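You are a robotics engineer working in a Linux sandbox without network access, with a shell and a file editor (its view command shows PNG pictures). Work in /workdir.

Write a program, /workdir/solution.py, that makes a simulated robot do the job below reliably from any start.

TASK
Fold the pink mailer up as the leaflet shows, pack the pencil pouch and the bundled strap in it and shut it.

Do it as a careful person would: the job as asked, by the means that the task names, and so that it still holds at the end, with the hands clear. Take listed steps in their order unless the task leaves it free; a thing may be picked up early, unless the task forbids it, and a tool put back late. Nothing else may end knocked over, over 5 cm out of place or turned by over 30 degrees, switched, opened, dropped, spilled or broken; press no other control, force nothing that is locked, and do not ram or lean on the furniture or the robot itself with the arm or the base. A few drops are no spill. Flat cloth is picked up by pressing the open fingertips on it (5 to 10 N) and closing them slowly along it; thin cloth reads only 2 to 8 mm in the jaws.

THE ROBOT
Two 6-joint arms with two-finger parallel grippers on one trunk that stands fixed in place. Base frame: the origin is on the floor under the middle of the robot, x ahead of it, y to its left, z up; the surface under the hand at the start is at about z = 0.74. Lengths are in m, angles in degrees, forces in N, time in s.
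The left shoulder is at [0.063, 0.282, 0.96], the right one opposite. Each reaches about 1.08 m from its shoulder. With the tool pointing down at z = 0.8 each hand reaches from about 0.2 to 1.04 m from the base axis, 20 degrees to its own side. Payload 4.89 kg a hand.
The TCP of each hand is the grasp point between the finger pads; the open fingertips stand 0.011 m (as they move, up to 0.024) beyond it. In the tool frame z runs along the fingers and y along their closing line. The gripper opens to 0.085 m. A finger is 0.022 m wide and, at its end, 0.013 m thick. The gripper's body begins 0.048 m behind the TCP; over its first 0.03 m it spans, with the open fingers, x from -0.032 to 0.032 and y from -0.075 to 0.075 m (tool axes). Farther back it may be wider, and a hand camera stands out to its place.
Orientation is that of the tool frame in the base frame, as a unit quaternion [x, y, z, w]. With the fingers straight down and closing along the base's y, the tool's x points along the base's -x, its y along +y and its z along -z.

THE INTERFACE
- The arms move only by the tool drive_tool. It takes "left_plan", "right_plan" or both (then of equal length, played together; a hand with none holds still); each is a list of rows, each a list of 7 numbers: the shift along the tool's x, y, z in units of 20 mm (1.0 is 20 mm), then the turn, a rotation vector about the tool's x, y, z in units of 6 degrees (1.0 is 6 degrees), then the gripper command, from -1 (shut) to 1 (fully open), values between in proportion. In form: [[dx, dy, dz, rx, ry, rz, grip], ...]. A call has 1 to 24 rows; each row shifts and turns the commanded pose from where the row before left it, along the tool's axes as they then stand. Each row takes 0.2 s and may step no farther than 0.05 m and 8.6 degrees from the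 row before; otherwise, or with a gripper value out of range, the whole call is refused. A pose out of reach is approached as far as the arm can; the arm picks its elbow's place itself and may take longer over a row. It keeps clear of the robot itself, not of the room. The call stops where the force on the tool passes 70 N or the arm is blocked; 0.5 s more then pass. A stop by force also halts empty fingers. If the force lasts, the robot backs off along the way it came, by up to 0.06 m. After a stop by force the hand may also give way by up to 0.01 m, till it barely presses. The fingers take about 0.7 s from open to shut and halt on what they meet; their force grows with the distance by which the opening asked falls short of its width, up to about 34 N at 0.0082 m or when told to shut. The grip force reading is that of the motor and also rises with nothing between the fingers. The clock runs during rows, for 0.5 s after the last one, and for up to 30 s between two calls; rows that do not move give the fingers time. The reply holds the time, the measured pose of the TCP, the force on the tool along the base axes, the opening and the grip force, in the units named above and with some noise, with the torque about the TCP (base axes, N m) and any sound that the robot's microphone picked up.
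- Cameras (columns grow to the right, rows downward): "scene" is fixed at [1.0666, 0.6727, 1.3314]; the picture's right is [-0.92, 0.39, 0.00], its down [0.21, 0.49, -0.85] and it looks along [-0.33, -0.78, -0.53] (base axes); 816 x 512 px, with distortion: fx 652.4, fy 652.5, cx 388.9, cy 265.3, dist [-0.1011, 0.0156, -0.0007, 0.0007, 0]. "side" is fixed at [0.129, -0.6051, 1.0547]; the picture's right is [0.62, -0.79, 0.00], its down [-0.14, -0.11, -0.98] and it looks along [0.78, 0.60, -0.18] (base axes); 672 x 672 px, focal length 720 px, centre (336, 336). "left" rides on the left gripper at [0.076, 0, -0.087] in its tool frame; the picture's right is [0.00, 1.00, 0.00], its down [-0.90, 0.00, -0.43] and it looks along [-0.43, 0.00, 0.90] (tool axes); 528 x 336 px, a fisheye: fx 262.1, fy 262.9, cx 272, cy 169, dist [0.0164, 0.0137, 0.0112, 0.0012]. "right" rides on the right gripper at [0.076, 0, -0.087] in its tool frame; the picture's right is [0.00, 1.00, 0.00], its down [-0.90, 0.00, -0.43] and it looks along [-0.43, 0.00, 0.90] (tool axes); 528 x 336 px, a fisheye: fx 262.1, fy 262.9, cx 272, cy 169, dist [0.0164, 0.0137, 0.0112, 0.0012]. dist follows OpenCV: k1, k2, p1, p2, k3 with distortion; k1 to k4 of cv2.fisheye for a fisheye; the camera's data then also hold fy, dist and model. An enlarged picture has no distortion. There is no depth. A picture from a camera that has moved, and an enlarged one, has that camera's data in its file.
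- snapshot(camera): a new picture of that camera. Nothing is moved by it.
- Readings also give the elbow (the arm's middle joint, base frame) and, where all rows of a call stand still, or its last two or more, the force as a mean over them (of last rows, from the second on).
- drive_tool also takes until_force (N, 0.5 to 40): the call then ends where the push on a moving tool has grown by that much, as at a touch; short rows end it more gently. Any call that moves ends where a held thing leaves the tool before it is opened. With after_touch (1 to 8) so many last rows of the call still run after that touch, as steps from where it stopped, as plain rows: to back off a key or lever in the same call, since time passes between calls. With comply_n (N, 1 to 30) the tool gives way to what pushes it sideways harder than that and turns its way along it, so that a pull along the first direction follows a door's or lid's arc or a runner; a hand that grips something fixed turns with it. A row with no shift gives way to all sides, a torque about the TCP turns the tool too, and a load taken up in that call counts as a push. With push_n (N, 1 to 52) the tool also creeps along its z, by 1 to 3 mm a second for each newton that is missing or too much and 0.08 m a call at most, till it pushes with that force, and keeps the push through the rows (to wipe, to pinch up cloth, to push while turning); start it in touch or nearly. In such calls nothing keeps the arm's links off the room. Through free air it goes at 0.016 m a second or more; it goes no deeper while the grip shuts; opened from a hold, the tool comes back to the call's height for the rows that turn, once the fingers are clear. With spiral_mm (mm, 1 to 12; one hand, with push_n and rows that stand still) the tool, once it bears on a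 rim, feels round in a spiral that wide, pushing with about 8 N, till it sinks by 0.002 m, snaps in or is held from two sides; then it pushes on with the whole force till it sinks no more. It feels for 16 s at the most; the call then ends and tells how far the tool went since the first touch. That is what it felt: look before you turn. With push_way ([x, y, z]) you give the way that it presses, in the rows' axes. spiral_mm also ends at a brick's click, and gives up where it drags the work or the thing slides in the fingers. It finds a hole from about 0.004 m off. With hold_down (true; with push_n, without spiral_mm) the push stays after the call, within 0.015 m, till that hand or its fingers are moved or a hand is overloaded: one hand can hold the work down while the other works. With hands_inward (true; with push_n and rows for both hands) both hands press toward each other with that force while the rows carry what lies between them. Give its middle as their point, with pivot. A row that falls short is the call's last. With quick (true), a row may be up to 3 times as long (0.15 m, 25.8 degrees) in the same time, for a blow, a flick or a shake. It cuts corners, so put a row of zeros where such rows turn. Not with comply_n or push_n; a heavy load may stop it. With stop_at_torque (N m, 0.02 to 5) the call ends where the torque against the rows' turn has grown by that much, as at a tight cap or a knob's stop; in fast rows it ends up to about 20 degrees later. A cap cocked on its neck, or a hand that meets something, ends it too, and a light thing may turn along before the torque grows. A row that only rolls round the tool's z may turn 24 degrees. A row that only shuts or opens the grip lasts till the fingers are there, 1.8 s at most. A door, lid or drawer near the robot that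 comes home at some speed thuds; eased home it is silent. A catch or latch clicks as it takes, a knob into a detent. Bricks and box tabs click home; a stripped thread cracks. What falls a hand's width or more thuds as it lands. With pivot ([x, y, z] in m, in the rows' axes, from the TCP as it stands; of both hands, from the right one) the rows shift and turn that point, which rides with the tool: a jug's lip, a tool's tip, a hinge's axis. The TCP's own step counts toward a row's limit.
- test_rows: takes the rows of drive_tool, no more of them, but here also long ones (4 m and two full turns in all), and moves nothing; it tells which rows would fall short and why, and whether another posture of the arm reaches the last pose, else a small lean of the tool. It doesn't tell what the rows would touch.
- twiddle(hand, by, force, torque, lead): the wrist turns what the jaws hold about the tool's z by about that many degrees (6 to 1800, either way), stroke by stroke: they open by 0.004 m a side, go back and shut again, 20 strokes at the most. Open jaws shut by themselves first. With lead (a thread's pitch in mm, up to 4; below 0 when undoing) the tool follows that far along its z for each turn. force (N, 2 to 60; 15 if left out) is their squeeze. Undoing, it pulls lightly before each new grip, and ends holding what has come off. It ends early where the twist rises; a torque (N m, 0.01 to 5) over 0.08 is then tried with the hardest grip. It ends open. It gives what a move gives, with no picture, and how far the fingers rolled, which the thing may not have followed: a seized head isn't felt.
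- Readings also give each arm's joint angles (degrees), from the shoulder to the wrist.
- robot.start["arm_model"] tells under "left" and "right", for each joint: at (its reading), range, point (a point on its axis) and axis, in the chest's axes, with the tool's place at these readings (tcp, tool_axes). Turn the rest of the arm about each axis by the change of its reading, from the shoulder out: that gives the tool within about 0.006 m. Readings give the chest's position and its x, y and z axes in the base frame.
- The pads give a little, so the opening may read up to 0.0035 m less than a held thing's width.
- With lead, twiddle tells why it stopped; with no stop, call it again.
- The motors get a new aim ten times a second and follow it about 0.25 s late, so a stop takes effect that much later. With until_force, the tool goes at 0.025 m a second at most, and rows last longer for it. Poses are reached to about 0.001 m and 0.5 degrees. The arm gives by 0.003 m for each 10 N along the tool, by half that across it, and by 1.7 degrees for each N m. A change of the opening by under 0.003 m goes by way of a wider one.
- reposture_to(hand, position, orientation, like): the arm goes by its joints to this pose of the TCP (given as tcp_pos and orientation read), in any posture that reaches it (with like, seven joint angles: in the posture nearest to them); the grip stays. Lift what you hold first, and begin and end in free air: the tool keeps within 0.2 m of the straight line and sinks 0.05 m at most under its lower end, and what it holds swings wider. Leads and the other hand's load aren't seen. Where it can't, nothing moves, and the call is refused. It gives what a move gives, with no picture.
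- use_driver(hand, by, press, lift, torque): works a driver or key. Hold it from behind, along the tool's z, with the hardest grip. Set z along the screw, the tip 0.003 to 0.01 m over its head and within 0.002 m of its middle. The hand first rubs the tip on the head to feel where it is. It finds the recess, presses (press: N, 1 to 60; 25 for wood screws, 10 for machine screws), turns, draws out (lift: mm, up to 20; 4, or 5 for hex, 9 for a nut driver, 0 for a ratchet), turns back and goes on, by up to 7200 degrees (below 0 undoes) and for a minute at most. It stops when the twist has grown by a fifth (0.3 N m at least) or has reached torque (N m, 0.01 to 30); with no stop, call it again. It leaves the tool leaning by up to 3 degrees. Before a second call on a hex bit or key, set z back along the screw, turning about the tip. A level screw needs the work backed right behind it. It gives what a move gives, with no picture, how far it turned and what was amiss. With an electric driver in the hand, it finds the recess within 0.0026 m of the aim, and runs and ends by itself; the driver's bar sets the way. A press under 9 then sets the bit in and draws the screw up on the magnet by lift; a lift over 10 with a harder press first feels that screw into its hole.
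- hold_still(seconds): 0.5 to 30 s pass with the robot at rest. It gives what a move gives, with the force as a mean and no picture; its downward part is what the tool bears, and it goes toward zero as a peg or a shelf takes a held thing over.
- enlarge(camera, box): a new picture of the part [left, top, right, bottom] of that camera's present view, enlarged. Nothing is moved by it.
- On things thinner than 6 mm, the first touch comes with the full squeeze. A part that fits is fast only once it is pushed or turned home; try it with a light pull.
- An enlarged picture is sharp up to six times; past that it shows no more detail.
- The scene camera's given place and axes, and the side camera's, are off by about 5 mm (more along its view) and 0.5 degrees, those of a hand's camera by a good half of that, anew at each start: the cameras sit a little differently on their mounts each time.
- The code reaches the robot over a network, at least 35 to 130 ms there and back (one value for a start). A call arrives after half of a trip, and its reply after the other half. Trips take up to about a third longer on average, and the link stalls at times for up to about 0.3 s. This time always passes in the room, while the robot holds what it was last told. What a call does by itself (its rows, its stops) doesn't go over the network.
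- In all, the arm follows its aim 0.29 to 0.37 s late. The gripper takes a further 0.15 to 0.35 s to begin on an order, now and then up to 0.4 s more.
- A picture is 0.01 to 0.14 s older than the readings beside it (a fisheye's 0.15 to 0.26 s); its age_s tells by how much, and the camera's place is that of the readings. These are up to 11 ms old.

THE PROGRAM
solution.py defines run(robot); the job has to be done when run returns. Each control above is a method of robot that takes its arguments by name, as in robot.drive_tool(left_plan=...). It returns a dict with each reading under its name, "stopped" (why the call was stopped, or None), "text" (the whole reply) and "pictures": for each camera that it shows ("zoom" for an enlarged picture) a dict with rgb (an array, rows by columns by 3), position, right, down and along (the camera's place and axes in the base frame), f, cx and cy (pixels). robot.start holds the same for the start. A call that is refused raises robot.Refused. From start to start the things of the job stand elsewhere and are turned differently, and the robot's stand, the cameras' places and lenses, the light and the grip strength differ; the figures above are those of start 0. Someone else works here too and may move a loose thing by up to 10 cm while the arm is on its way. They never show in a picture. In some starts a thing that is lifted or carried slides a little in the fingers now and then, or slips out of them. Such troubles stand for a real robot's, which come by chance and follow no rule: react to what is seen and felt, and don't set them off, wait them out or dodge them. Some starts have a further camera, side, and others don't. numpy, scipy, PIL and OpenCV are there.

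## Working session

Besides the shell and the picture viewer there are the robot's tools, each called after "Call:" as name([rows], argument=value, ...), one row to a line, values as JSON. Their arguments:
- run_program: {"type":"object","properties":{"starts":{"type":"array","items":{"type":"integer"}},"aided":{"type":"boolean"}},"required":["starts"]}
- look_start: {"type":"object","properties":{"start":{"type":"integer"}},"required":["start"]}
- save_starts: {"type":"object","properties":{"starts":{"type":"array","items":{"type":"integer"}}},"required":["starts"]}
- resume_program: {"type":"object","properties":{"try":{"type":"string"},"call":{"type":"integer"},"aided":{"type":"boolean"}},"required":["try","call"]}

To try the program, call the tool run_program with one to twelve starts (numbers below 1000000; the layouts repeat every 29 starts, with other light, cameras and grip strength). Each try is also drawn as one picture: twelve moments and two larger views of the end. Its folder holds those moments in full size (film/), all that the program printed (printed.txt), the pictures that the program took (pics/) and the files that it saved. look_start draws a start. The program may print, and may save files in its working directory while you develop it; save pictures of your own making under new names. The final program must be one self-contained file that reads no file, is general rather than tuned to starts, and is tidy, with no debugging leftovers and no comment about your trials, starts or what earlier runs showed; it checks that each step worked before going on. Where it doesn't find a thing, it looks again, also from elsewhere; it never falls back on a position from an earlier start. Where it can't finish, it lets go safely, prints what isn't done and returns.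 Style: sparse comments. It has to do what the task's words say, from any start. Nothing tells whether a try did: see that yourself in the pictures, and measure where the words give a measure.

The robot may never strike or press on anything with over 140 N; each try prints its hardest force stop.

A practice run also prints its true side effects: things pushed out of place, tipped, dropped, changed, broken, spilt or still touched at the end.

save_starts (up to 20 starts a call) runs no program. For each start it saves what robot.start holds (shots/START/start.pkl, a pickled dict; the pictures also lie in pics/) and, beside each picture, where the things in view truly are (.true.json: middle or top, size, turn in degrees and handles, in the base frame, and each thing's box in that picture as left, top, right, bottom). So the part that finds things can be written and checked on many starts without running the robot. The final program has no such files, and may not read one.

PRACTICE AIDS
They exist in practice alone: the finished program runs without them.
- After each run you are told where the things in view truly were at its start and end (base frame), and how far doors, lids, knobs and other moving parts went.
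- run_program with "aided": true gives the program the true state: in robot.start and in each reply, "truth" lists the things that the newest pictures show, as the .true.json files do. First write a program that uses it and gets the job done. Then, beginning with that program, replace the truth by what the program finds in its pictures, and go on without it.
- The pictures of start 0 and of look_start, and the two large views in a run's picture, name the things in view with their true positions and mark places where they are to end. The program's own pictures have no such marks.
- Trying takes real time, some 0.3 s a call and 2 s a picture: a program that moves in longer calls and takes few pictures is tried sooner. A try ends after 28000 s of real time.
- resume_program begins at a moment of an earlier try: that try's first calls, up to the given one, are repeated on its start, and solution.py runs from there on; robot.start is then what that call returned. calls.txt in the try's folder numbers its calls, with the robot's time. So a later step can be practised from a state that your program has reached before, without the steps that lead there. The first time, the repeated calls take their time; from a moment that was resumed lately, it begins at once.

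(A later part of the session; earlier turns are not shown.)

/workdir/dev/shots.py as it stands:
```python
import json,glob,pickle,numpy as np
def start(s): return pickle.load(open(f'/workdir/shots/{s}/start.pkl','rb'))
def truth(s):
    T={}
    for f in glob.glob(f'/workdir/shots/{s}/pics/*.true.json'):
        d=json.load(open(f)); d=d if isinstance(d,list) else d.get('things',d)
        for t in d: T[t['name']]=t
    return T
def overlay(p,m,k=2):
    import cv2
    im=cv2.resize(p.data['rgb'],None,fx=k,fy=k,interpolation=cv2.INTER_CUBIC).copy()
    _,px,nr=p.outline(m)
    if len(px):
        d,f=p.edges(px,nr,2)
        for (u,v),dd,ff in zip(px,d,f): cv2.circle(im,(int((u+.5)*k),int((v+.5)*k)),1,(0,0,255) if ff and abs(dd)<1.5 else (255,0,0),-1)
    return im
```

```bash
cd /workdir; sed -n 1,290p src/5_job.py
```

```text
class Job(Hands):
    def __init__(self, robot):
        super().__init__(robot)
        self.items = [Item('pencil pouch', (125, 50, 18), GREY, STRIPE, (125, 12)),
                      Item('bundled strap', (110, 36, 16), BLUE, TAN, (42, 36))]
        self.bench = None

    def steps(self):
        pouch, strap = self.items
        return [('finding the things', self.survey),
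                ('raising the front wall', self.raise_front),
                ('drawing the blank near', self.carry),
                ('raising the back wall', self.raise_back),
                ('folding the ears and the right wall', self.first_side),
                ('folding the left wall', self.second_side),
                ('packing the pouch', lambda: self.pack(pouch, CARD)),
                ('packing the strap', lambda: self.pack(strap, CARD + pouch.height)),
                ('folding the tuck flap and one wing', self.first_flaps),
                ('folding the other wing and shutting the lid', self.close)]

    def overview(self, x, apart):
        self.travel({hand: self.mailer.frame.into(Pose.of_tip(vec(x, -k * apart, BENCH + 360), tool(-90 * k)))
                     for hand, k in SIDE.items()}, 360)
        return self.look(*SIDE)

    def survey(self):
        """Finds the blank, the bench and the items, and learns from the blank how the cameras sit on the hands."""
        for x, apart in (720, 230), (640, 300), (780, 180):
            pictures = self.overview(x, apart)
            mailer, share = fit(locate(self.mailer, pictures, (680, 0, -80), (230, 330, 100)), pictures, {})
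            if share > .3:
                break
        else:
            raise Trouble('the blank is not to be seen')
        x, y, _ = mailer.frame.o
        self.travel({hand: self.mailer.frame.into(Pose.of_tip(vec(x - 50, y / 2 - k * 170, BENCH + 300), tool(180, 0, 10)))
                     for hand, k in SIDE.items()}, 300)
        pictures += self.look(*SIDE)
        self.mailer, share = fit(mailer, pictures, {}, list(self.mount.values()))
        self.bench = find_bench(pictures, self.mailer)
        if share < .6 or self.bench is None:
            raise Trouble('the blank is not seen clearly')
        for item in self.items:
            item.frame = item.find(pictures[:2], self.bench.out(vec(300, 260, 0)), 380)

    def front_wall(self, angle, out, aside):
        return self.mailer.folded({'front': angle}).point('front', out, aside)

    def worker(self):
        """The hand that lifts the front wall, and where the other holds the base down."""
        for hand in ('right', 'left') if self.mailer.frame.yaw > -95 else ('left', 'right'):
            k = SIDE[hand]
            pin = Pose.of_paddle(vec(-10 * k, 40, CARD), tool(90 + 45 * k, 90 + 45 * k, 33), -UP)
            if self.reaches(OTHER[hand], pin.raised(120), pin) and self.reaches(hand, self.upright_pinch(hand)):
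                return hand, pin
        raise Trouble('the blank is out of reach')

    @staticmethod
    def upright_pinch(hand):
        return Pose.of_tip(vec(35 * SIDE[hand], -54, 32), tool(OUTWARD[hand]))

    def raise_front(self):
        """The inner face of an open finger presses on the wall's edge, lifts it by friction and sweeps it over."""
        hand, pin = self.worker()
        aside, R = 35 * SIDE[hand], tool(OUTWARD[hand], 270, 4)

        def finger(point, gap=FULL):
            return Pose.of_finger(point, R, gap, -BACK)

        def sweep(angle):
            if angle > 90:
                return finger(self.front_wall(angle, 45, aside), 30)
            return finger(self.front_wall(angle, 58.8, aside) - 14 * UP, np.interp(angle, (55, 90), (60, 30)))

        start = finger(vec(aside, -119, 0))
        self.travel({hand: start.shifted(-60 * BACK)}, 170)
        self.pin(OTHER[hand], pin, 30, 170)
        self.watch([hand], 'front')
        if np.linalg.norm(self.stands(OTHER[hand]).p - pin.p) > 15:
            raise Trouble('the blank has moved')
        for newtons, by in (12, 25), (10, 40), (12, 40), (14, 35):
            self.go(hand, start.shifted(8 * UP))
            self.go(hand, start, step=3)
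            self.push(hand, newtons, BACK)
            touch, angle = self.at(hand), self.mailer.angle['front']
            arc = [self.front_wall(angle + a, 58.8, 0) - self.front_wall(angle, 58.8, 0) for a in range(5, by + 1, 5)]
            self.push(hand, newtons, BACK, *map(touch.shifted, arc), step=3)
            self.expect({'front': angle + by})
            self.watch(SIDE, 'front')
            self.rebase(hand)
            if self.mailer.angle['front'] > 38:
                break
            self.go(hand, self.at(hand).shifted(vec(0, -14, -8)))
            self.expect({'front': max(0, self.mailer.angle['front'] * .6 - 6)})
        self.require('front', 38)
        self.go(hand, *map(sweep, (60, 70, 80, 90, 100, 110, 120, 130, 137, 143, 130, 115, 100, 90)), step=8)
        self.go(hand, self.upright_pinch(hand).jaws(60))
        self.lift(OTHER[hand], 30)
        self.expect({'front': 72})
        self.inspect([OTHER[hand]], 'front')
        self.require('front', 55)
        self.carrier = hand

    def work_place(self):
        """Near the front edge of the bench, clear of the items and as squarely before the robot as can be."""
        def merit(frame):
            spots = [frame.into(item.frame.out(item.length / 2 * k * ACROSS))
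                     for item in self.items if item.frame for k in (-1, 0, 1)]
            return min([np.linalg.norm(rim - spot, axis=1).min() for spot in spots] + [65]) - .2 * abs(frame.o[1])

        rim, yaw = self.mailer.rim()[0], np.clip(self.bench.yaw, -106, -74)
        depth = 80 + 75 * abs(np.sin(np.radians(yaw - self.bench.yaw)))
        return max((Frame(*self.bench.out(vec(x, depth, 0))[:2], yaw) for x in range(220, 291, 10)), key=merit)

    def grasp_front(self, hand):
        pinch = self.upright_pinch(hand)
        if np.linalg.norm(self.stands(hand).tip() - pinch.tip()) > 15:
            self.approach(hand, pinch.jaws(60), 60, 150)
        self.go(hand, pinch.jaws(30))
        self.pinch(hand, pinch, CARD)
        self.expect({'front': 90})

    def carry(self):
        hand, goal = self.carrier, self.work_place()
        self.grasp_front(hand)
        grasp = self.at(hand)
        tilted = grasp.turned(vec(0, 270, 0), ACROSS, -14)
        self.go(hand, tilted, step=10, swing=4)
        self.mailer = Mailer(goal, self.mailer.angle)
        self.go(hand, tilted, step=15, swing=3)
        self.go(hand, grasp, step=10)
        self.inspect([OTHER[hand]], 'front')
        if self.mailer.frame.apart(goal) > 30:
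            raise Trouble('the blank has not come along')

    def raise_back(self):
        """One hand tips the blank, the other gets under the lid and swings it over with the back wall."""
        holder, hand = self.carrier, OTHER[self.carrier]
        k = SIDE[holder]

        def swing(angle):
            bent = self.mailer.folded({'back': angle, 'lid': 0})
            point = bent.point('back', 187, -60 * k, -10) - 14 * UP * np.cos(np.radians(min(angle, 90)))
            return Pose.of_tip(point, from_side(hand, 52))

        def press(angle, out=50, aside=-20):
            bent = self.mailer.folded({'back': angle})
            return Pose.of_paddle(bent.point('back', out, aside * k), tool(OUTWARD[holder], 90, 20), -BACK)

        if not 1 < self.gap(holder) < 7:
            self.grasp_front(holder)
        grasp, under = self.at(holder), Pose.of_tip(vec(-60 * k, 238, 12), from_side(hand, 52))
        self.go(holder, grasp.turned(vec(215 * k, 50, 0), vec(-145, 215 * k, 0), 16), step=10, swing=4)
        self.feel(holder, CARD)
        beside = under.shifted(-42 * k * ACROSS)
        self.travel({hand: beside}, 170, beside, under)
        self.go(holder, grasp, step=10, swing=4)
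        self.release(holder, 60, 60)
        self.pin(holder, Pose.of_paddle(vec(45 * k, -20, CARD), tool(270, OUTWARD[holder], 20), -UP), 25, 100)
        self.expect({'front': 70, 'back': 6, 'lid': 4})
        self.watch(SIDE)
        self.go(hand, *map(swing, (15, 25, 35, 45, 55, 65, 75, 85, 75, 65, 55, 45, 40)), step=25)
        self.lift(holder, 90)
        self.pin(holder, Pose.of_paddle(vec(143 * k, -12, CARD), tool(OUTWARD[holder], OUTWARD[holder], 27), -UP), 25, 100)
        self.expect({'back': 41, 'lid': 0})
        self.watch(SIDE, 'back')
        self.go(hand, *map(swing, range(45, 136, 10)), step=25)
        self.go(hand, press(133, 180, -50), press(133), step=15)
        self.go(hand, *map(press, (150, 158, 166, 174, 180)), step=4, slack=35)
        self.go(hand, press(140), *(Pose.of_tip(vec(x * k, y, z), tool(OUTWARD[holder], 90, lean))
                                    for x, y, z, lean in ((-20, 65, 50, 12), (-20, 150, 60, 0), (-170, 140, 130, 0))))
        self.lift(holder, 100)
        self.expect({'front': 75, 'back': 78})
        self.inspect(SIDE, 'back', 'front', 'lid')
        self.require('back', 68)

    def hold_front(self, hand):
        pinch = Pose.of_tip(vec(30 * SIDE[hand], -54, 32), from_side(hand, 30)).turned(vec(0, -54, CARD / 2), ACROSS, 3)
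        self.approach(hand, pinch.jaws(60), 50, 130)
        self.pinch(hand, pinch, CARD)
        self.expect({'front': 87})
        self.inspect([OTHER[hand]])

    def fold_ears(self, hand):
        k, R = SIDE[hand], from_side(hand, 50)
        for wall, j, out, aside in ('back', 1, 31, vec(-5 * k, 48, 0)), ('front', -1, 27, vec(0, -22, 0)):
            ear = '%s %s ear' % (hand, wall)

            def sweep(angle):
                return self.mailer.pushing(ear, angle, out, 77 * j, R)

            clear = sweep(95).shifted(45 * k * ACROSS)
            self.approach(hand, sweep(0).shifted(aside), 70, 120)
            self.go(hand, *map(sweep, (*range(0, 136, 15), 148)), step=10)
            self.go(hand, sweep(120), sweep(95), clear, clear.back(50))
            self.expect({ear: 75})
        ears = hand + ' back ear', hand + ' front ear'
        self.inspect([hand], *ears)
        for ear in ears:
            self.require(ear, 45)

    def clasp_ears(self, hand):
        """Takes both ears of one side by their tips and presses them down, which sets both walls upright."""
        k, holder, back = SIDE[hand], OTHER[hand], self.mailer.angle['back']
        self.go(holder, self.at(holder).turned(vec(0, -54, CARD / 2), ACROSS, 84 - back), swing=2)
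        pinch = Pose.of_tip(vec(87.5 * k, 6.5, 22), from_front(25))
        self.approach(hand, pinch.shifted(7 * k * ACROSS).jaws(50), 70, 120)
        self.go(hand, pinch, step=2)
        self.pinch(hand, pinch, 2 * CARD)
        self.release(holder, 50, 60)
        depth = self.stands(hand).p[2] - (85 - back) / 1.1
        for _ in range(12):
            left = self.stands(hand).p[2] - depth
            if left < .7:
                break
            self.go(hand, self.at(hand).shifted(-UP * np.clip(left, 1, 3)), step=3)
        self.go(hand, self.at(hand).shifted(.35 * self.force(hand) @ self.mailer.frame.R))
        self.expect({'front': 86, 'back': 83, hand + ' front ear': 90, hand + ' back ear': 90})
        self.inspect([holder])

    def raise_side(self, hand, pivot, tip):
        """The other hand tips the mailer; the shut fingers get under the side flap and lay it over the ears."""
        k, holder = SIDE[hand], OTHER[hand]

        def paddle(x, z, slope, lean, spin):
            normal = vec(-k * np.sin(np.radians(slope)), 0, np.cos(np.radians(slope)))
            R = tool(OUTWARD[holder] + k * spin, OUTWARD[hand], lean)
            return Pose.of_paddle(vec(k * x, -2, z) - normal * CARD / 2, R, normal)

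        def rising(angle, lean, spin=0, out=83):
            return paddle(90.7 + out * np.cos(np.radians(angle)), 1.5 + out * np.sin(np.radians(angle)), angle, lean, spin)

        def laying(angle, lean):
            top, inner = np.radians([min(angle, 90), angle])
            x, z = 90.7 - 6.9 * np.sin(top) - 40 * np.sin(inner), 60.6 + 6.9 * np.cos(top) + 40 * np.cos(inner)
            return paddle(x, z, 90 + angle, lean, 90)

        grasp, beside = self.at(holder), rising(15, 55).shifted(50 * k * ACROSS)
        self.go(holder, grasp.turned(-k * pivot * ACROSS, BACK, -k * tip), step=5)
        self.travel({hand: beside}, 90, beside, rising(15, 55))
        self.both({holder: [grasp], hand: [rising(26, 55)]}, step=6)
        self.go(hand, rising(35, 55), rising(45, 55), rising(55, 52), rising(65, 46, 20), rising(75, 40, 45),
                rising(85, 34, 70), rising(92, 30, 90, 90), step=12)
        self.go(hand, laying(20, 28), laying(40, 22), laying(60, 12), laying(80, 0), laying(95, -10), step=8)

    def roll_side(self, hand):
        """The jaws open over the wall, close on it and, with the palm on its top, bring the tabs into their slots."""
        k = SIDE[hand]

        def inner_finger(x, z, lean, gap):
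            return Pose.of_finger(vec(k * x, -2, z), tool(270, OUTWARD[hand], lean), gap, -k * ACROSS)

        def astride(x, z, gap, lean=42, y=26):
            return Pose.of_tip(vec(k * x, y, z), from_front(lean), gap)

        self.go(hand, *(inner_finger(44, 59, -12, gap) for gap in (0, 8, 16, 24, 32, 40, 48, 56, 62)))
        self.go(hand, *(inner_finger(*at) for at in ((44, 48, -5, 55), (48, 38, 0, 46), (51, 26, 0, 43), (54, 15, 0, 39),
                                                     (63, 15, 0, 30), (70, 16, 0, 23), (76, 18, 0, 17))), step=10)
        self.expect({hand + ' outer': 90, hand + ' top': 80, hand + ' inner': 95,
                     hand + ' front ear': 90, hand + ' back ear': 90})
        self.go(hand, astride(85, 24, 17, 20, 10), astride(86, 26, 17))
        self.heard = ''
        for z in 11, 7, 3, 7, 16, 7:
            self.go(hand, astride(86, z, 17), step=4)
            self.go(hand, astride(87.5, z, 6))
            self.go(hand, astride(87.5, z, 13))
            if 'click' in self.heard:
                break
        self.push(hand, 45, -UP, *[self.at(hand)] * 8)
        self.rebase(hand)
        self.go(hand, astride(87.5, 24, 13))
        self.grip(hand, 40)
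        self.lift(hand, 80)
        self.expect({hand + ' top': 88, hand + ' inner': 92})

    def first_side(self):
        self.hold_front('right')
        self.fold_ears('left')
        self.clasp_ears('left')
        self.fold_ears('right')
        self.raise_side('right', 215, 8)
        self.roll_side('right')
        self.release('left', 50, 60)
        self.expect({'left front ear': 73, 'left back ear': 71})
        self.inspect(SIDE, 'right outer', 'back')
        self.require('right outer', 80)

    def second_side(self):
```

```bash
cd /workdir; sed -n 290,520p src/5_job.py; cat dev/wrap.py dev/build.py dev/lk.py
```

```text
    def second_side(self):
        self.hold_front('right')
        self.raise_side('left', 92, 12)
        self.roll_side('left')
        self.release('right', 50, 60)
        self.inspect(SIDE, 'left outer', 'back')
        self.require('left outer', 80)

    def sight(self, item):
        """Finds the item on the bench, looking from several places if need be."""
        for x, apart in (720, 230), (800, 180), (620, 300):
            item.frame = item.find(self.overview(x, apart), self.bench.out(vec(320, 260, 0)), 420)
            if item.frame:
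                return self.stand_by(*SIDE)
        raise Trouble('the %s is not to be seen' % item.name)

    def passage(self, item, hand, azimuth, lean):
        """The grasp across the item with the camera that way, and the way round the lid to the front of the mailer."""
        k, middle = SIDE[hand], self.mailer.frame.into(item.frame.o)
        middle[2] = 4 + 11 * np.sin(np.radians(lean))
        grasp, R = Pose.of_tip(middle, tool(azimuth, azimuth, lean), item.width), tool(OUTWARD[hand], OUTWARD[hand], lean)
        behind, beside = (Pose.of_tip(vec(200 * k, y, 45), R, item.width) for y in (np.clip(middle[1], -25, 215), -25))
        frame = self.mailer.frame
        turning = [frame.into(pose) for pose in self.across(hand, frame.out(grasp.raised(45)), frame.out(behind))]
        return [grasp, grasp.raised(45), *turning, beside, beside.raised(85)]

    def plan(self, item):
        """The hand, camera azimuth and lean with which the item can be taken, or None."""
        frame = self.mailer.frame
        hand = 'left' if frame.into(item.frame.o)[0] < 0 else 'right'
        ends = sorted((item.frame.yaw + by for by in (0, 180)), key=lambda end: heading(end) @ self.bench.R[:, 1])
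        for lean in 0, 12, 22:
            for end in ends[:1 if lean else 2]:
                try:
                    path = self.passage(item, hand, end - frame.yaw, lean)
                except Trouble:
                    continue
                if self.reaches(hand, path[0].back(90), *path) and self.clearance(path[0].back(90), *path) > 8:
                    return hand, end - frame.yaw, lean
        return None

    def draw_near(self, item):
        """The shut fingers press on the item and slide it toward a free spot beside the lid."""
        middle = self.mailer.frame.into(item.frame.o) * (1, 1, 0)
        hand = 'left' if middle[0] < 0 else 'right'
        way = vec(205 * SIDE[hand], 170, 0) - middle
        way *= min(1, 110 / np.linalg.norm(way))
        azimuth = 270 + 25 * SIDE[hand]
        press = Pose.of_paddle(middle + item.height * UP, tool(azimuth, azimuth, 28), -UP)
        if self.clearance(press.raised(120), press, press.shifted(way)) < 5:
            press = Pose.of_tip(middle + item.height * UP, tool(OUTWARD[hand]))
        self.fetch(hand, press.raised(100))
        self.pin(hand, press, 8, 100)
        self.push(hand, 8, -UP, self.at(hand).shifted(way), step=6)
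        self.lift(hand, 100)
        self.spot(item, hand)

    def fetch(self, hand, pose):
        """Goes to a pose behind the mailer, round the lid."""
        if self.stands(hand).tip()[1] < 100 < pose.tip()[1]:
            self.travel({hand: Pose.of_tip(vec(240 * SIDE[hand], 150, 130), tool(OUTWARD[hand]))}, 130)
        self.travel({hand: pose}, pose.tip()[2])

    def spot(self, item, hand):
        """Looks at the item from close by. Tells whether it is still where it was."""
        before, item.frame = item.frame, item.find(self.look(hand), item.frame.o, 130)
        if item.frame is None:
            self.sight(item)
            return False
        return np.linalg.norm((item.frame.o - before.o)[:2]) < 8 and abs(item.frame.R[:, 0] @ before.R[:, 1]) < .12

    def pick(self, item):
        if item.frame is None:
            self.sight(item)
        for _ in range(8):
            plan = self.plan(item)
            if plan is None:
                self.draw_near(item)
                continue
            hand, azimuth, lean = plan
            self.fetch(hand, self.passage(item, *plan)[0].jaws(FULL).back(90))
            if self.spot(item, hand):
                break
        else:
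            raise Trouble('the %s cannot be taken' % item.name)
        azimuth += (item.frame.yaw - self.mailer.frame.yaw - azimuth + 90) % 180 - 90
        grasp, *path = self.passage(item, hand, azimuth, lean)
        around = grasp.jaws(item.width + 24)
        self.go(hand, around.back(60), around.back(28))
        if self.go(hand, around, step=5, until_force=8):
            raise Trouble('a finger has met the %s' % item.name)
        self.pinch(hand, grasp.jaws(item.width - 12), item.width)
        item.frame = None
        self.go(hand, *(pose.jaws(item.width - 12) for pose in path), step=20, swing=6)
        self.feel(hand, item.width)
        return hand, lean

    def pack(self, item, floor):
        hand, lean = self.pick(item)
        angle = np.radians(lean)
        low = 70 - 43 * np.cos(angle) + 13 * np.sin(angle)
        y = min(0, self.mailer.point('lid', 35, 0, CARD / 2)[1] - 66)
        R = turn(ACROSS, 8) @ tool(OUTWARD[hand], OUTWARD[hand], lean)
        over, near, inside = (Pose.of_tip(vec(0, *at), R, item.width).jaws(item.width - 12)
                              for at in ((y - 8, 85), (y, low + 12), (y, low)))
        self.go(hand, over, step=20)
        self.feel(hand, item.width)
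        self.go(hand, near, step=12)
        self.go(hand, inside, step=3, until_force=4)
        self.grip(hand, item.width + 7)
        self.go(hand, self.at(hand).shifted(vec(0, -10, 70)), over.shifted(vec(0, -10, 30)).jaws(FULL))
        pictures = self.look(hand)
        self.go(hand, self.at(hand).shifted(200 * SIDE[hand] * ACROSS))
        self.inspect(SIDE)
        lying = item.find(pictures, self.mailer.frame.o, 50, BENCH + floor, PINK)
        if lying is None:
            raise Trouble('the %s is not in the mailer' % item.name)

    def lid(self, slope=None):
        """The mailer with its lid at that slope from flat open, and the turn from an upright lid to that."""
        back = self.mailer.angle['back']
        slope = back + self.mailer.angle['lid'] if slope is None else slope
        return self.mailer.folded({'lid': slope - back}), turn(ACROSS, slope - 90)

    def fold_tuck(self, hand):
        k, (mailer, tilt) = SIDE[hand], self.lid()

        def sweep(angle):
            return mailer.pushing('tuck', angle, 42, 10 * k, tilt @ from_side(hand, 20))

        behind = sweep(0).shifted(20 * tilt @ BACK)
        self.travel({hand: behind}, 250, behind)
        self.go(hand, *map(sweep, (*range(0, 121, 15), 132)), step=10)
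        self.go(hand, sweep(110), sweep(90), sweep(70), sweep(70).back(50))
        self.expect({'tuck': 66})

    def fold_wing(self, hand):
        k, (mailer, tilt) = SIDE[hand], self.lid()

        def sweep(angle):
            R = tilt @ turn(UP, -k * np.interp(angle, (90, 150), (0, 30))) @ from_side(hand, 60)
            return mailer.pushing(hand + ' wing', angle, 38, 165.6, R)

        self.approach(hand, sweep(0).shifted(20 * tilt @ BACK), 60, 200)
        self.go(hand, *map(sweep, (*range(0, 151, 15), 160, 170)), step=10)
        self.go(hand, sweep(140), sweep(120), sweep(100), sweep(80), sweep(80).back(60))
        self.expect({hand + ' wing': 90})

    def first_flaps(self):
        holder = self.nearer_hand()
        hand, (mailer, tilt) = OTHER[holder], self.lid()
        pinch = Pose.of_tip(mailer.point('lid', 65, 60 * SIDE[holder], 0), tilt @ from_side(holder, 60))
        self.approach(holder, pinch.jaws(60), 110, 150)
        self.pinch(holder, pinch, CARD)
        self.inspect([hand])
        self.fold_tuck(hand)
        self.fold_wing(hand)
        self.release(holder, 60, 110)
        self.inspect(SIDE, 'tuck', hand + ' wing')
        self.require('tuck', 50)
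        self.require(hand + ' wing', 75)
        self.closer = holder

    def nearer_hand(self):
        return 'left' if self.mailer.frame.o[1] > -45 else 'right'

    def close(self):
        hand, holder = self.closer, OTHER[self.closer]
        pinch = Pose.of_tip(vec(87.4 * SIDE[holder], -8, 43), from_front(42))
        self.approach(holder, pinch.jaws(28), 70, 120)
        self.pinch(holder, pinch, 10)
        self.inspect([hand], 'back')
        self.fold_wing(hand)
        self.inspect([hand], hand + ' wing', 'lid')
        self.require(hand + ' wing', 75)
        self.shut(hand)

    def shut(self, hand):
        """The jaws take the ridge of lid and tuck flap between them, steer the flap in and press the lid home."""
        holder, aside = OTHER[hand], 22 * SIDE[hand]

        def on_lid(slope, out, lean, gap=FULL):
            return Pose.of_finger(self.lid(slope)[0].point('lid', out, aside), tool(OUTWARD[hand], 270, lean), gap, BACK)

        def astride(slope, tuck, lean, gap=42):
            mailer = self.lid(slope)[0].folded({'tuck': tuck})
            lid, flap = ([mailer.point(name, out, aside) for out in (0, 1)] for name in ('lid', 'tuck'))
            span = flap[0] - lid[0] + gap * turn(ACROSS, lean) @ BACK
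            return on_lid(slope, np.linalg.solve(np.c_[lid[1] - lid[0], flap[0] - flap[1]][1:], span[1:])[0], lean, gap)

        slope = self.mailer.angle['back'] + self.mailer.angle['lid']
        catch = astride(slope, 108, slope - 90)
        self.approach(hand, catch.back(30).shifted(3 * BACK), 40, 240)
        self.go(hand, catch, step=5)
        self.go(hand, astride(92, 108, 0), astride(100, 108, 2), astride(110, 108, 5), astride(122, 108, 8), step=8)
        self.release(holder, 28, 90)
        self.go(holder, self.at(holder).shifted(120 * SIDE[holder] * ACROSS))
        self.go(hand, astride(132, 108, 10), astride(142, 108, 13), step=8)
        self.go(hand, astride(150, 107, 15), astride(158, 105, 16), step=5)
        self.go(hand, on_lid(159, 70, 12, 55), on_lid(160, 70, 10))
        self.go(hand, on_lid(168, 70, 5), on_lid(175, 70, 0), on_lid(180, 70, 0), on_lid(185, 70, 0), step=5)
        self.lift(hand, 90)
        self.expect({'back': 88, 'lid': 91, 'tuck': 90, 'left wing': 90, 'right wing': 90})
        self.inspect(SIDE, 'lid')
        self.require('lid', 176 - self.mailer.angle['back'])

    def attempt(self, step):
        for tries_left in 2, 1, 0:
            try:
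                return step()
            except Trouble:
                self.let_go()
                if not tries_left:
                    raise
                if self.bench:
                    self.inspect(SIDE)


def run(robot):
    job = Job(robot)
    steps = job.steps()
    for done, (_, step) in enumerate(steps):
        try:
            job.attempt(step)
        except (Trouble, robot.Refused) as trouble:
            job.let_go()
            print('Stopped, as %s. Not done: %s.' % (trouble, ', '.join(name for name, _ in steps[done:])))
            return
    print('The mailer is folded, packed and shut.')


import pickle, traceback, sys, time
np.set_printoptions(precision=1, suppress=True, linewidth=200)
def short(n): return ''.join(w[0] for w in n.split())
TN = {'front': 'front wall', 'back': 'back wall', 'lid': 'lid', 'tuck': 'tuck flap'}
for h in SIDE:
    TN.update({h + ' front ear': h + ' front ear', h + ' back ear': h + ' back ear', h + ' wing': h + ' lid wing', h + ' outer': h + ' outer wall', h + ' top': h + ' wall top', h + ' inner': h + ' inner wall'})
class Count:
    def __init__(s, r, n): s.r, s.n, s.start, s.Refused = r, n, r.start, r.Refused
    def __getattr__(s, k):
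        def f(**kw):
            s.n += 1
            return getattr(s.r, k)(**kw)
        return f
_fit = fit
def fit(*a):
    m, q = _fit(*a); SHARES.append(round(float(q), 2)); return m, q
SHARES = []; LOOKS = []; OUT = []
def say(*a):
    OUT.append(' '.join(map(str, a)))
class Dev(Job):
    def T(s): return {t['name'].replace('pink mailer ', ''): t for t in s.reply.get('truth', [])}
    def true_frame(s):
        T = s.T()
        if 'pink mailer' not in T: return None
        m = T['pink mailer']; a = m['yaw']
        if 'left outer wall' in T and 'right outer wall' in T:
            d = np.array(T['right outer wall']['pivot']) - T['left outer wall']['pivot']; a = np.degrees(np.arctan2(d[1], d[0]))
        return Frame(m['centre'][0] * 1000, m['centre'][1] * 1000, a)
    def where(s):
        return '/'.join('%s:%d' % (f.name, f.lineno) for f in traceback.extract_stack() if f.name in Job.__dict__ and f.name not in ('attempt', '__init__'))[-34:]
    def status(s, seen=False):
        T, F = s.T(), s.true_frame()
        if F is None: return ''
        e = s.mailer.frame.into(F.o)
        out = 'box %.1f %.1f y%.1f t%s |' % (e[0], e[1], F.yaw - s.mailer.frame.yaw, T['pink mailer'].get('tilt'))
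        for n, tn in TN.items():
            if tn in T and (abs(T[tn]['now']) > 3 or s.mailer.angle[n] > 3):
                out += ' %s=%.0f' % (short(n), T[tn]['now'])
                if seen and abs(T[tn]['now'] - s.mailer.angle[n]) > 2: out += '(%.0f)' % s.mailer.angle[n]
        return out
    def move(s, paths, **kw):
        h0 = len(s.heard); st = super().move(paths, **kw); h = next(iter(paths))
        say('  #%d' % s.robot.n, s.where(), h[0], s.stands(h).tip().round(0), 'w%.1f' % s.gap(h), 'F', (s.force(h) @ s.mailer.frame.R).round(0), s.status(), s.heard[h0:], (st or '')[:50])
        return st
    def look(s, *hands):
        P = super().look(*hands)
        LOOKS.append(dict(n=s.robot.n, where=s.where(), hands=hands, data=[p.data for p in P], state=s.state(), truth=s.T()))
        return P
    def recognise(s, pictures, unsure):
        SHARES.clear(); ok = super().recognise(pictures, unsure); LOOKS[-1]['unsure'] = unsure
        say('SEE #%d L%d' % (s.robot.n, len(LOOKS) - 1), s.where(), ok, SHARES, s.status(True))
        return ok
    def spot(s, item, hand):
        r = super().spot(item, hand); s.item(item, item.frame); return r
    def item(s, item, f):
        t = s.T().get(item.name)
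        if t and f: say('ITEM L%d' % (len(LOOKS) - 1), item.name, 'score %.2f' % item.score, 'err', f.into(np.array(t['centre']) * 1000)[:2], '%.0f' % ((t['yaw'] - f.yaw + 90) % 180 - 90), 'at', s.mailer.frame.into(np.array(t['centre']) * 1000))
        else: say('ITEM L%d' % (len(LOOKS) - 1), item.name, f and s.mailer.frame.into(f.o), getattr(item, 'score', 0))
    def state(s):
        fr = lambda f: f and [float(f.o[0]), float(f.o[1]), float(f.yaw)]
        extra = {k: v for k, v in vars(s).items() if isinstance(v, (str, bool, int, set)) and k != 'heard'}
        return dict(frame=fr(s.mailer.frame), angle={k: float(v) for k, v in s.mailer.angle.items()}, mount={h: m.tolist() for h, m in s.mount.items()},
                    bench=fr(s.bench), items=[fr(i.frame) for i in s.items], extra=extra, gaps={h: float(a.gap) for h, a in s.aim.items()})
    def restore(s, d):
        fr = lambda f: f and Frame(*f)
        s.mailer = Mailer(fr(d['frame']), d['angle']); s.bench = fr(d['bench']); vars(s).update(d['extra'])
        for h in SIDE: s.mount[h][:] = d['mount'][h]; s.rebase(h, d['gaps'][h])
        for i, f in zip(s.items, d['items']): i.frame = fr(f)
def run(robot):
    n0 = 0
    if STATE: robot.start['arm_model'] = STATE['model']; n0 = STATE['n']
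    job = Dev(Count(robot, n0)); states = {}; fails = 0; t0 = time.time()
    if STATE: job.restore(STATE)
    let_go = job.let_go
    def logged():
        nonlocal fails
        e = sys.exc_info()[1]; fails += 1
        if e:
            msg = 'TROUBLE #%d %s %s %s' % (job.robot.n, e, ['%s:%d' % (f.name, f.lineno) for f in traceback.extract_tb(e.__traceback__)][1:5], job.status())
            say(msg); print(msg[:260])
        if fails > RETRIES: raise SystemExit
        let_go()
    job.let_go = logged
    try:
        for i, (name, step) in enumerate(job.steps()):
            if not FIRST <= i <= LAST: continue
            states[i] = dict(job.state(), n=job.robot.n, model=robot.start['arm_model'])
            say('STEP', i, name, '#%d' % job.robot.n, 't%.0f' % job.reply['time'])
            job.attempt(step)
            if i == 0:
                say('SEE', job.status(), job.mount, 'bench', job.bench.o, job.bench.yaw)
                for it in job.items: job.item(it, it.frame)
        states[LAST + 1] = dict(job.state(), n=job.robot.n, model=robot.start['arm_model'])
        print('done', job.status())
    except (SystemExit, Trouble): pass
    finally:
        say('END', 'real %.0f' % (time.time() - t0))
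        open('log.txt', 'w').write('\n'.join(OUT) + '\n'); pickle.dump(states, open('states.pkl', 'wb')); pickle.dump(LOOKS, open('looks.pkl', 'wb'))
# build.py [final] | [from RUN STEP] [last N] [retries N]
import sys,glob,pickle
a=sys.argv[1:]; src=''.join(open(f).read() for f in sorted(glob.glob('/workdir/src/*.py')))
opt=lambda k,d:int(a[a.index(k)+1]) if k in a else d
if 'final' not in a:
    st,first=None,0
    if 'from' in a:
        i=a.index('from'); d=sorted(glob.glob('/workdir/runs/%s*'%a[i+1]))[-1]; first=int(a[i+2]); st=pickle.load(open(d+'/states.pkl','rb'))[first]; print('resume',d,'call',st['n'])
    src+='\nSTATE=%r\nFIRST=%d;LAST=%d;RETRIES=%d\n'%(st,first,opt('last',99),opt('retries',0))+open('/workdir/dev/wrap.py').read()
open('/workdir/solution.py','w').write(src)
# lk.py RUN idx.. : refit saved looks, overlay -> tmp/m.png
import sys,glob,time; sys.path.insert(0,'/workdir/dev')
from shots import *
from PIL import Image
exec(''.join(open(f).read() for f in sorted(glob.glob('/workdir/src/*.py'))))
np.set_printoptions(precision=1,suppress=True,linewidth=200)
def looks(run): return pickle.load(open(sorted(glob.glob('/workdir/runs/%s*'%run))[-1]+'/looks.pkl','rb'))
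def pics(l): return [Picture(d,np.array(l['state']['mount'][h])) for h,d in zip(l['hands'],l['data'])]
def prior(l): return Mailer(Frame(*l['state']['frame']),l['state']['angle'])
def sheet(tiles,cols,k=1):
    tiles=tiles+[tiles[0]*0]*(-len(tiles)%cols); im=np.vstack([np.hstack(tiles[i:i+cols]) for i in range(0,len(tiles),cols)])
    Image.fromarray(cv2.resize(im,None,fx=k,fy=k,interpolation=cv2.INTER_AREA)).save('/workdir/tmp/m.png')
if __name__=='__main__':
    L=looks(sys.argv[1]); tiles=[]
    for i in map(int,sys.argv[2:]):
        l=L[i]; P=pics(l); h=Hands.__new__(Hands); h.mailer=prior(l); t=time.time()
        ok=h.recognise(P,l['unsure']) if 'unsure' in l else None
        print(i,l['where'],ok,'%.1fs'%(time.time()-t),{k:round(v) for k,v in h.mailer.angle.items() if v})
        tiles+=[overlay(p,h.mailer) for p in P]
    n=len(tiles); sheet(tiles,1 if n==1 else 2 if n<5 else 3,1 if n==1 else .7 if n<5 else .48)
```

```bash
cd /workdir; ls runs | tail -8; for r in runs/060_start3*; do cut -c1-230 $r/log.txt | tail -42; done; python dev/lk.py 060_start7 $(grep -o ' L[0-9]*' runs/060_start7*/log.txt | tail -2 | tr -d 'L'); tail -8 runs/060_start7*/log.txt | cut -c1-220
```

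```text
058_start16
058_start19
058_start8
059_start3
060_start1
060_start3
060_start7
060_start8
  #56 raise_back:865 l [-62. 237.  11.] w0.0 F [-3.  3.  0.] box 9.1 3.3 y-1.8 t16 | f=90  
  #57 raise_back:866 r [ 33. -54.  33.] w3.3 F [ 0. -1.  2.] box -0.9 0.3 y-0.8 t8 | f=97 lw=3  
  #58 raise_back:867 r [ 33. -54.  37.] w60.5 F [ 0. -0.  1.] box 2.2 -5.7 y-0.4 t4 | f=70  
  #59 raise_back:867 r [ 32. -53.  98.] w60.5 F [-1. -0.  1.] box 4.1 -4.7 y-1.0 t4 | f=68  
  #60 raise_back:868 r [ 38. -21.  11.] w0.0 F [ 0.  0. -1.] box 5.1 -4.7 y-1.8 t3 | f=68  
  #61 raise_back:868 r [ 40. -20.   6.] w0.0 F [1. 0. 1.] box 6.1 -3.7 y-2.8 t0 | f=68 b=4 l=4  stopped in row 5 (right hand): the force on the to
  #62 raise_back:868 r [ 39. -19.   3.] w0.0 F [ 3. -4. 18.] box 5.1 -3.7 y-2.8 t0 | f=68 b=5 l=4  
SEE #65 L8 raise_back:870 True [0.95] box 0.0 0.1 y-0.5 t0 | f=68 b=5 l=4
  #67 raise_back:871 l [-60. 202. 102.] w0.0 F [ 0.  0. -0.] box 1.0 1.1 y-1.5 t0 | f=67 b=41 l=2  
  #68 raise_back:872 r [ 34. -14.  82.] w0.0 F [-0. -0.  0.] box 2.0 0.2 y-1.5 t0 | f=67 b=41 l=2  
  #69 raise_back:873 r [133. -12.  16.] w0.0 F [-0. -1. -0.] box 2.1 -0.8 y-1.5 t0 | f=67 b=40 l=2  
  #70 raise_back:873 r [134. -12.   8.] w0.0 F [ 0. -0.  0.] box 3.1 -0.8 y-1.5 t0 | f=67 b=40 l=2  stopped in row 5 (right hand): the force on the to
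  #71 raise_back:873 r [134. -12.   7.] w0.0 F [ 1. -6. 19.] box 3.1 -0.8 y-1.5 t0 | f=67 b=40 l=2  
SEE #74 L9 raise_back:875 True [0.74, 0.71] box -0.3 0.8 y-0.4 t0 | f=67(65) b=40
  #75 raise_back:876 l [-60. -72. 141.] w0.0 F [-0.  1.  1.] box -1.3 0.7 y-0.4 t0 | f=67 b=131 l=7  
  #76 raise_back:877 l [-22.  29.  36.] w0.0 F [-0.  1.  2.] box -1.3 0.7 y-0.2 t0 | f=67 b=133  
  #77 raise_back:878 l [-22.  18.  23.] w0.0 F [-6.  3. 50.] box -1.3 0.7 y-0.2 t0 | f=67 b=152 lbe=-28 rbe=-28  
  #78 raise_back:879 l [-174.  141.  129.] w0.0 F [ 1.  1. -0.] box -1.3 0.7 y-0.4 t0 | f=67 b=83 lbe=-12 rbe=-12  
  #79 raise_back:881 r [131. -10.  96.] w0.0 F [-0. -0. -0.] box -0.3 0.8 y-0.4 t0 | f=67 b=82 lbe=-12 rbe=-12  
  #81 raise_back:883 l [-219.  -30.  170.] w0.0 F [-0. -0.  0.] box -0.3 0.8 y-0.2 t0 | lbe=-12 rbe=-12  
SEE #84 L10 raise_back:883 True [0.84, 0.84] box 0.9 -0.2 y-0.4 t0 | lbe=-12(0) rbe=-12(0)
STEP 4 folding the ears and the right wall #84 t177
  #85 first_side:986/hold_front:888 r [ 32. -56.  35.] w59.7 F [ 0. -0.  0.] box 0.9 -0.2 y-0.4 t0 | f=67 b=82 rbe=-12  
  #86 first_side:986/hold_front:889 r [ 30. -54.  33.] w3.1 F [0. 1. 4.] box 0.8 1.8 y-0.4 t0 | f=86 b=80 rbe=-12  
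  #87 first_side:986/hold_front:889 r [ 30. -54.  33.] w3.1 F [-1.  1.  4.] box 0.8 1.8 y-0.4 t0 | f=86 b=80 rbe=-12  
  #88 first_side:986/hold_front:891 l [-220.  -30.  169.] w0.0 F [-0.  1. -1.] box 0.8 1.8 y-0.4 t0 | f=86 b=80 rbe=-12  
SEE #90 L11 first_side:986/hold_front:891 True [0.8] box 0.9 -0.2 y-0.0 t0 | f=87 b=80 rbe=-12(0)
  #91 first_side:987/fold_ears:902 l [-123.  116.   18.] w0.0 F [-0. -1. -0.] box 0.9 -0.2 y-0.3 t0 | f=87 b=79 lbe=-12 rbe=-12  
  #92 first_side:987/fold_ears:903 l [-68.  33.  17.] w0.0 F [-1.  0.  0.] box 0.8 0.8 y-0.6 t0 | f=87 b=76 lbe=147  
  #93 first_side:987/fold_ears:904 l [-177.   21.   54.] w0.0 F [-1.  0.  1.] box 0.9 -0.2 y-0.3 t0 | f=87 b=72 lbe=75 rbe=-12  
  #94 first_side:987/fold_ears:902 l [-117.  -83.   23.] w0.0 F [-2. -0.  1.] box 0.9 -0.2 y-0.3 t0 | f=87 b=72 lbe=75 rbe=-12  
  #95 first_side:987/fold_ears:903 l [-72. -34.  16.] w0.0 F [-2.  2.  1.] box 1.9 -0.2 y-0.3 t0 | f=87 b=72 lfe=157 lbe=75 rbe=-12  
  #96 first_side:987/fold_ears:904 l [-176.  -23.   49.] w0.0 F [1. 1. 0.] box 0.9 -0.2 y-0.3 t0 | f=87 b=72 lfe=80 lbe=75 rbe=-12  
  #97 first_side:987/fold_ears:907 l [-221.  -31.  172.] w0.0 F [-1.  0.  0.] box 0.9 -0.2 y-0.3 t0 | f=87 b=72 lfe=80 lbe=75 rbe=-12  
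SEE #99 L12 first_side:987/fold_ears:907 True [0.92, 0.92] box 0.7 0.2 y-0.2 t0 | f=87 b=73 lfe=80(75) lbe=75 rbe=-12(0)
  #100 first_side:988/clasp_ears:914 r [ 32. -60.  32.] w3.0 F [ 1. -2.  6.] box 2.7 1.3 y-0.2 t0 | f=76 b=73 lfe=80 lbe=75 rbe=-12  
  #101 first_side:988/clasp_ears:916 l [-95.   6.  24.] w49.8 F [ 0.  0. -1.] box 2.7 1.3 y-0.2 t0 | f=76 b=73 lfe=80 lbe=75  
  #102 first_side:988/clasp_ears:917 l [-88.   7.  21.] w3.2 F [-1.  0.  0.] box 2.7 1.3 y-0.2 t0 | f=76 b=73 lfe=87 lbe=87  
  #103 first_side:988/clasp_ears:918 l [-87.   7.  21.] w3.2 F [ 0.  1. -3.] box 1.7 1.3 y-0.2 t0 | f=76 b=73 lfe=88 lbe=88  
  #104 first_side:988/clasp_ears:918 l [-87.   7.  21.] w3.2 F [ 0.  1. -3.] box 1.7 1.3 y-0.2 t0 | f=76 b=73 lfe=88 lbe=88  
TROUBLE #104 the left hand does not hold what it should ['first_side:988', 'clasp_ears:918', 'pinch:644', 'feel:648'] box 1.7 1.3 y-0.2 t0 | f=76 b=73 lfe=88 lbe=88
END real 447
10 raise_back:875 False 2.5s {'front': 68, 'back': 41}
11 raise_back:875 False 2.6s {'front': 68, 'back': 41}
  #75 raise_back:872 l [-34. -16.  82.] w0.0 F [ 0.  0. -0.] box 0.8 -0.0 y1.0 t0 | f=68 b=41 l=2  
  #76 raise_back:873 l [-133.  -15.   16.] w0.0 F [-0.  1. -0.] box -0.2 -1.0 y1.0 t0 | f=68 b=41 l=2  
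  #77 raise_back:873 l [-134.  -12.    8.] w0.0 F [-0.  0. -1.] box -0.2 -1.0 y1.0 t0 | f=68 b=41 l=2  stopped in row 5 (left hand): the force on the too
  #78 raise_back:873 l [-134.  -12.    7.] w0.0 F [-1. -5. 19.] box -0.2 -1.0 y1.0 t0 | f=68 b=41 l=2  
SEE #81 L10 raise_back:875 False [0.6, 0.59, 0.6, 0.59] box -0.2 -1.0 y1.0 t0 | f=68 b=41
SEE #84 L11 raise_back:875 False [0.6, 0.6, 0.6, 0.6] box -0.2 -1.0 y1.0 t0 | f=68 b=41
TROUBLE #84 the mailer is not to be seen ['raise_back:875', 'watch:695'] box -0.2 -1.0 y1.0 t0 | f=68 b=41
END real 334
```

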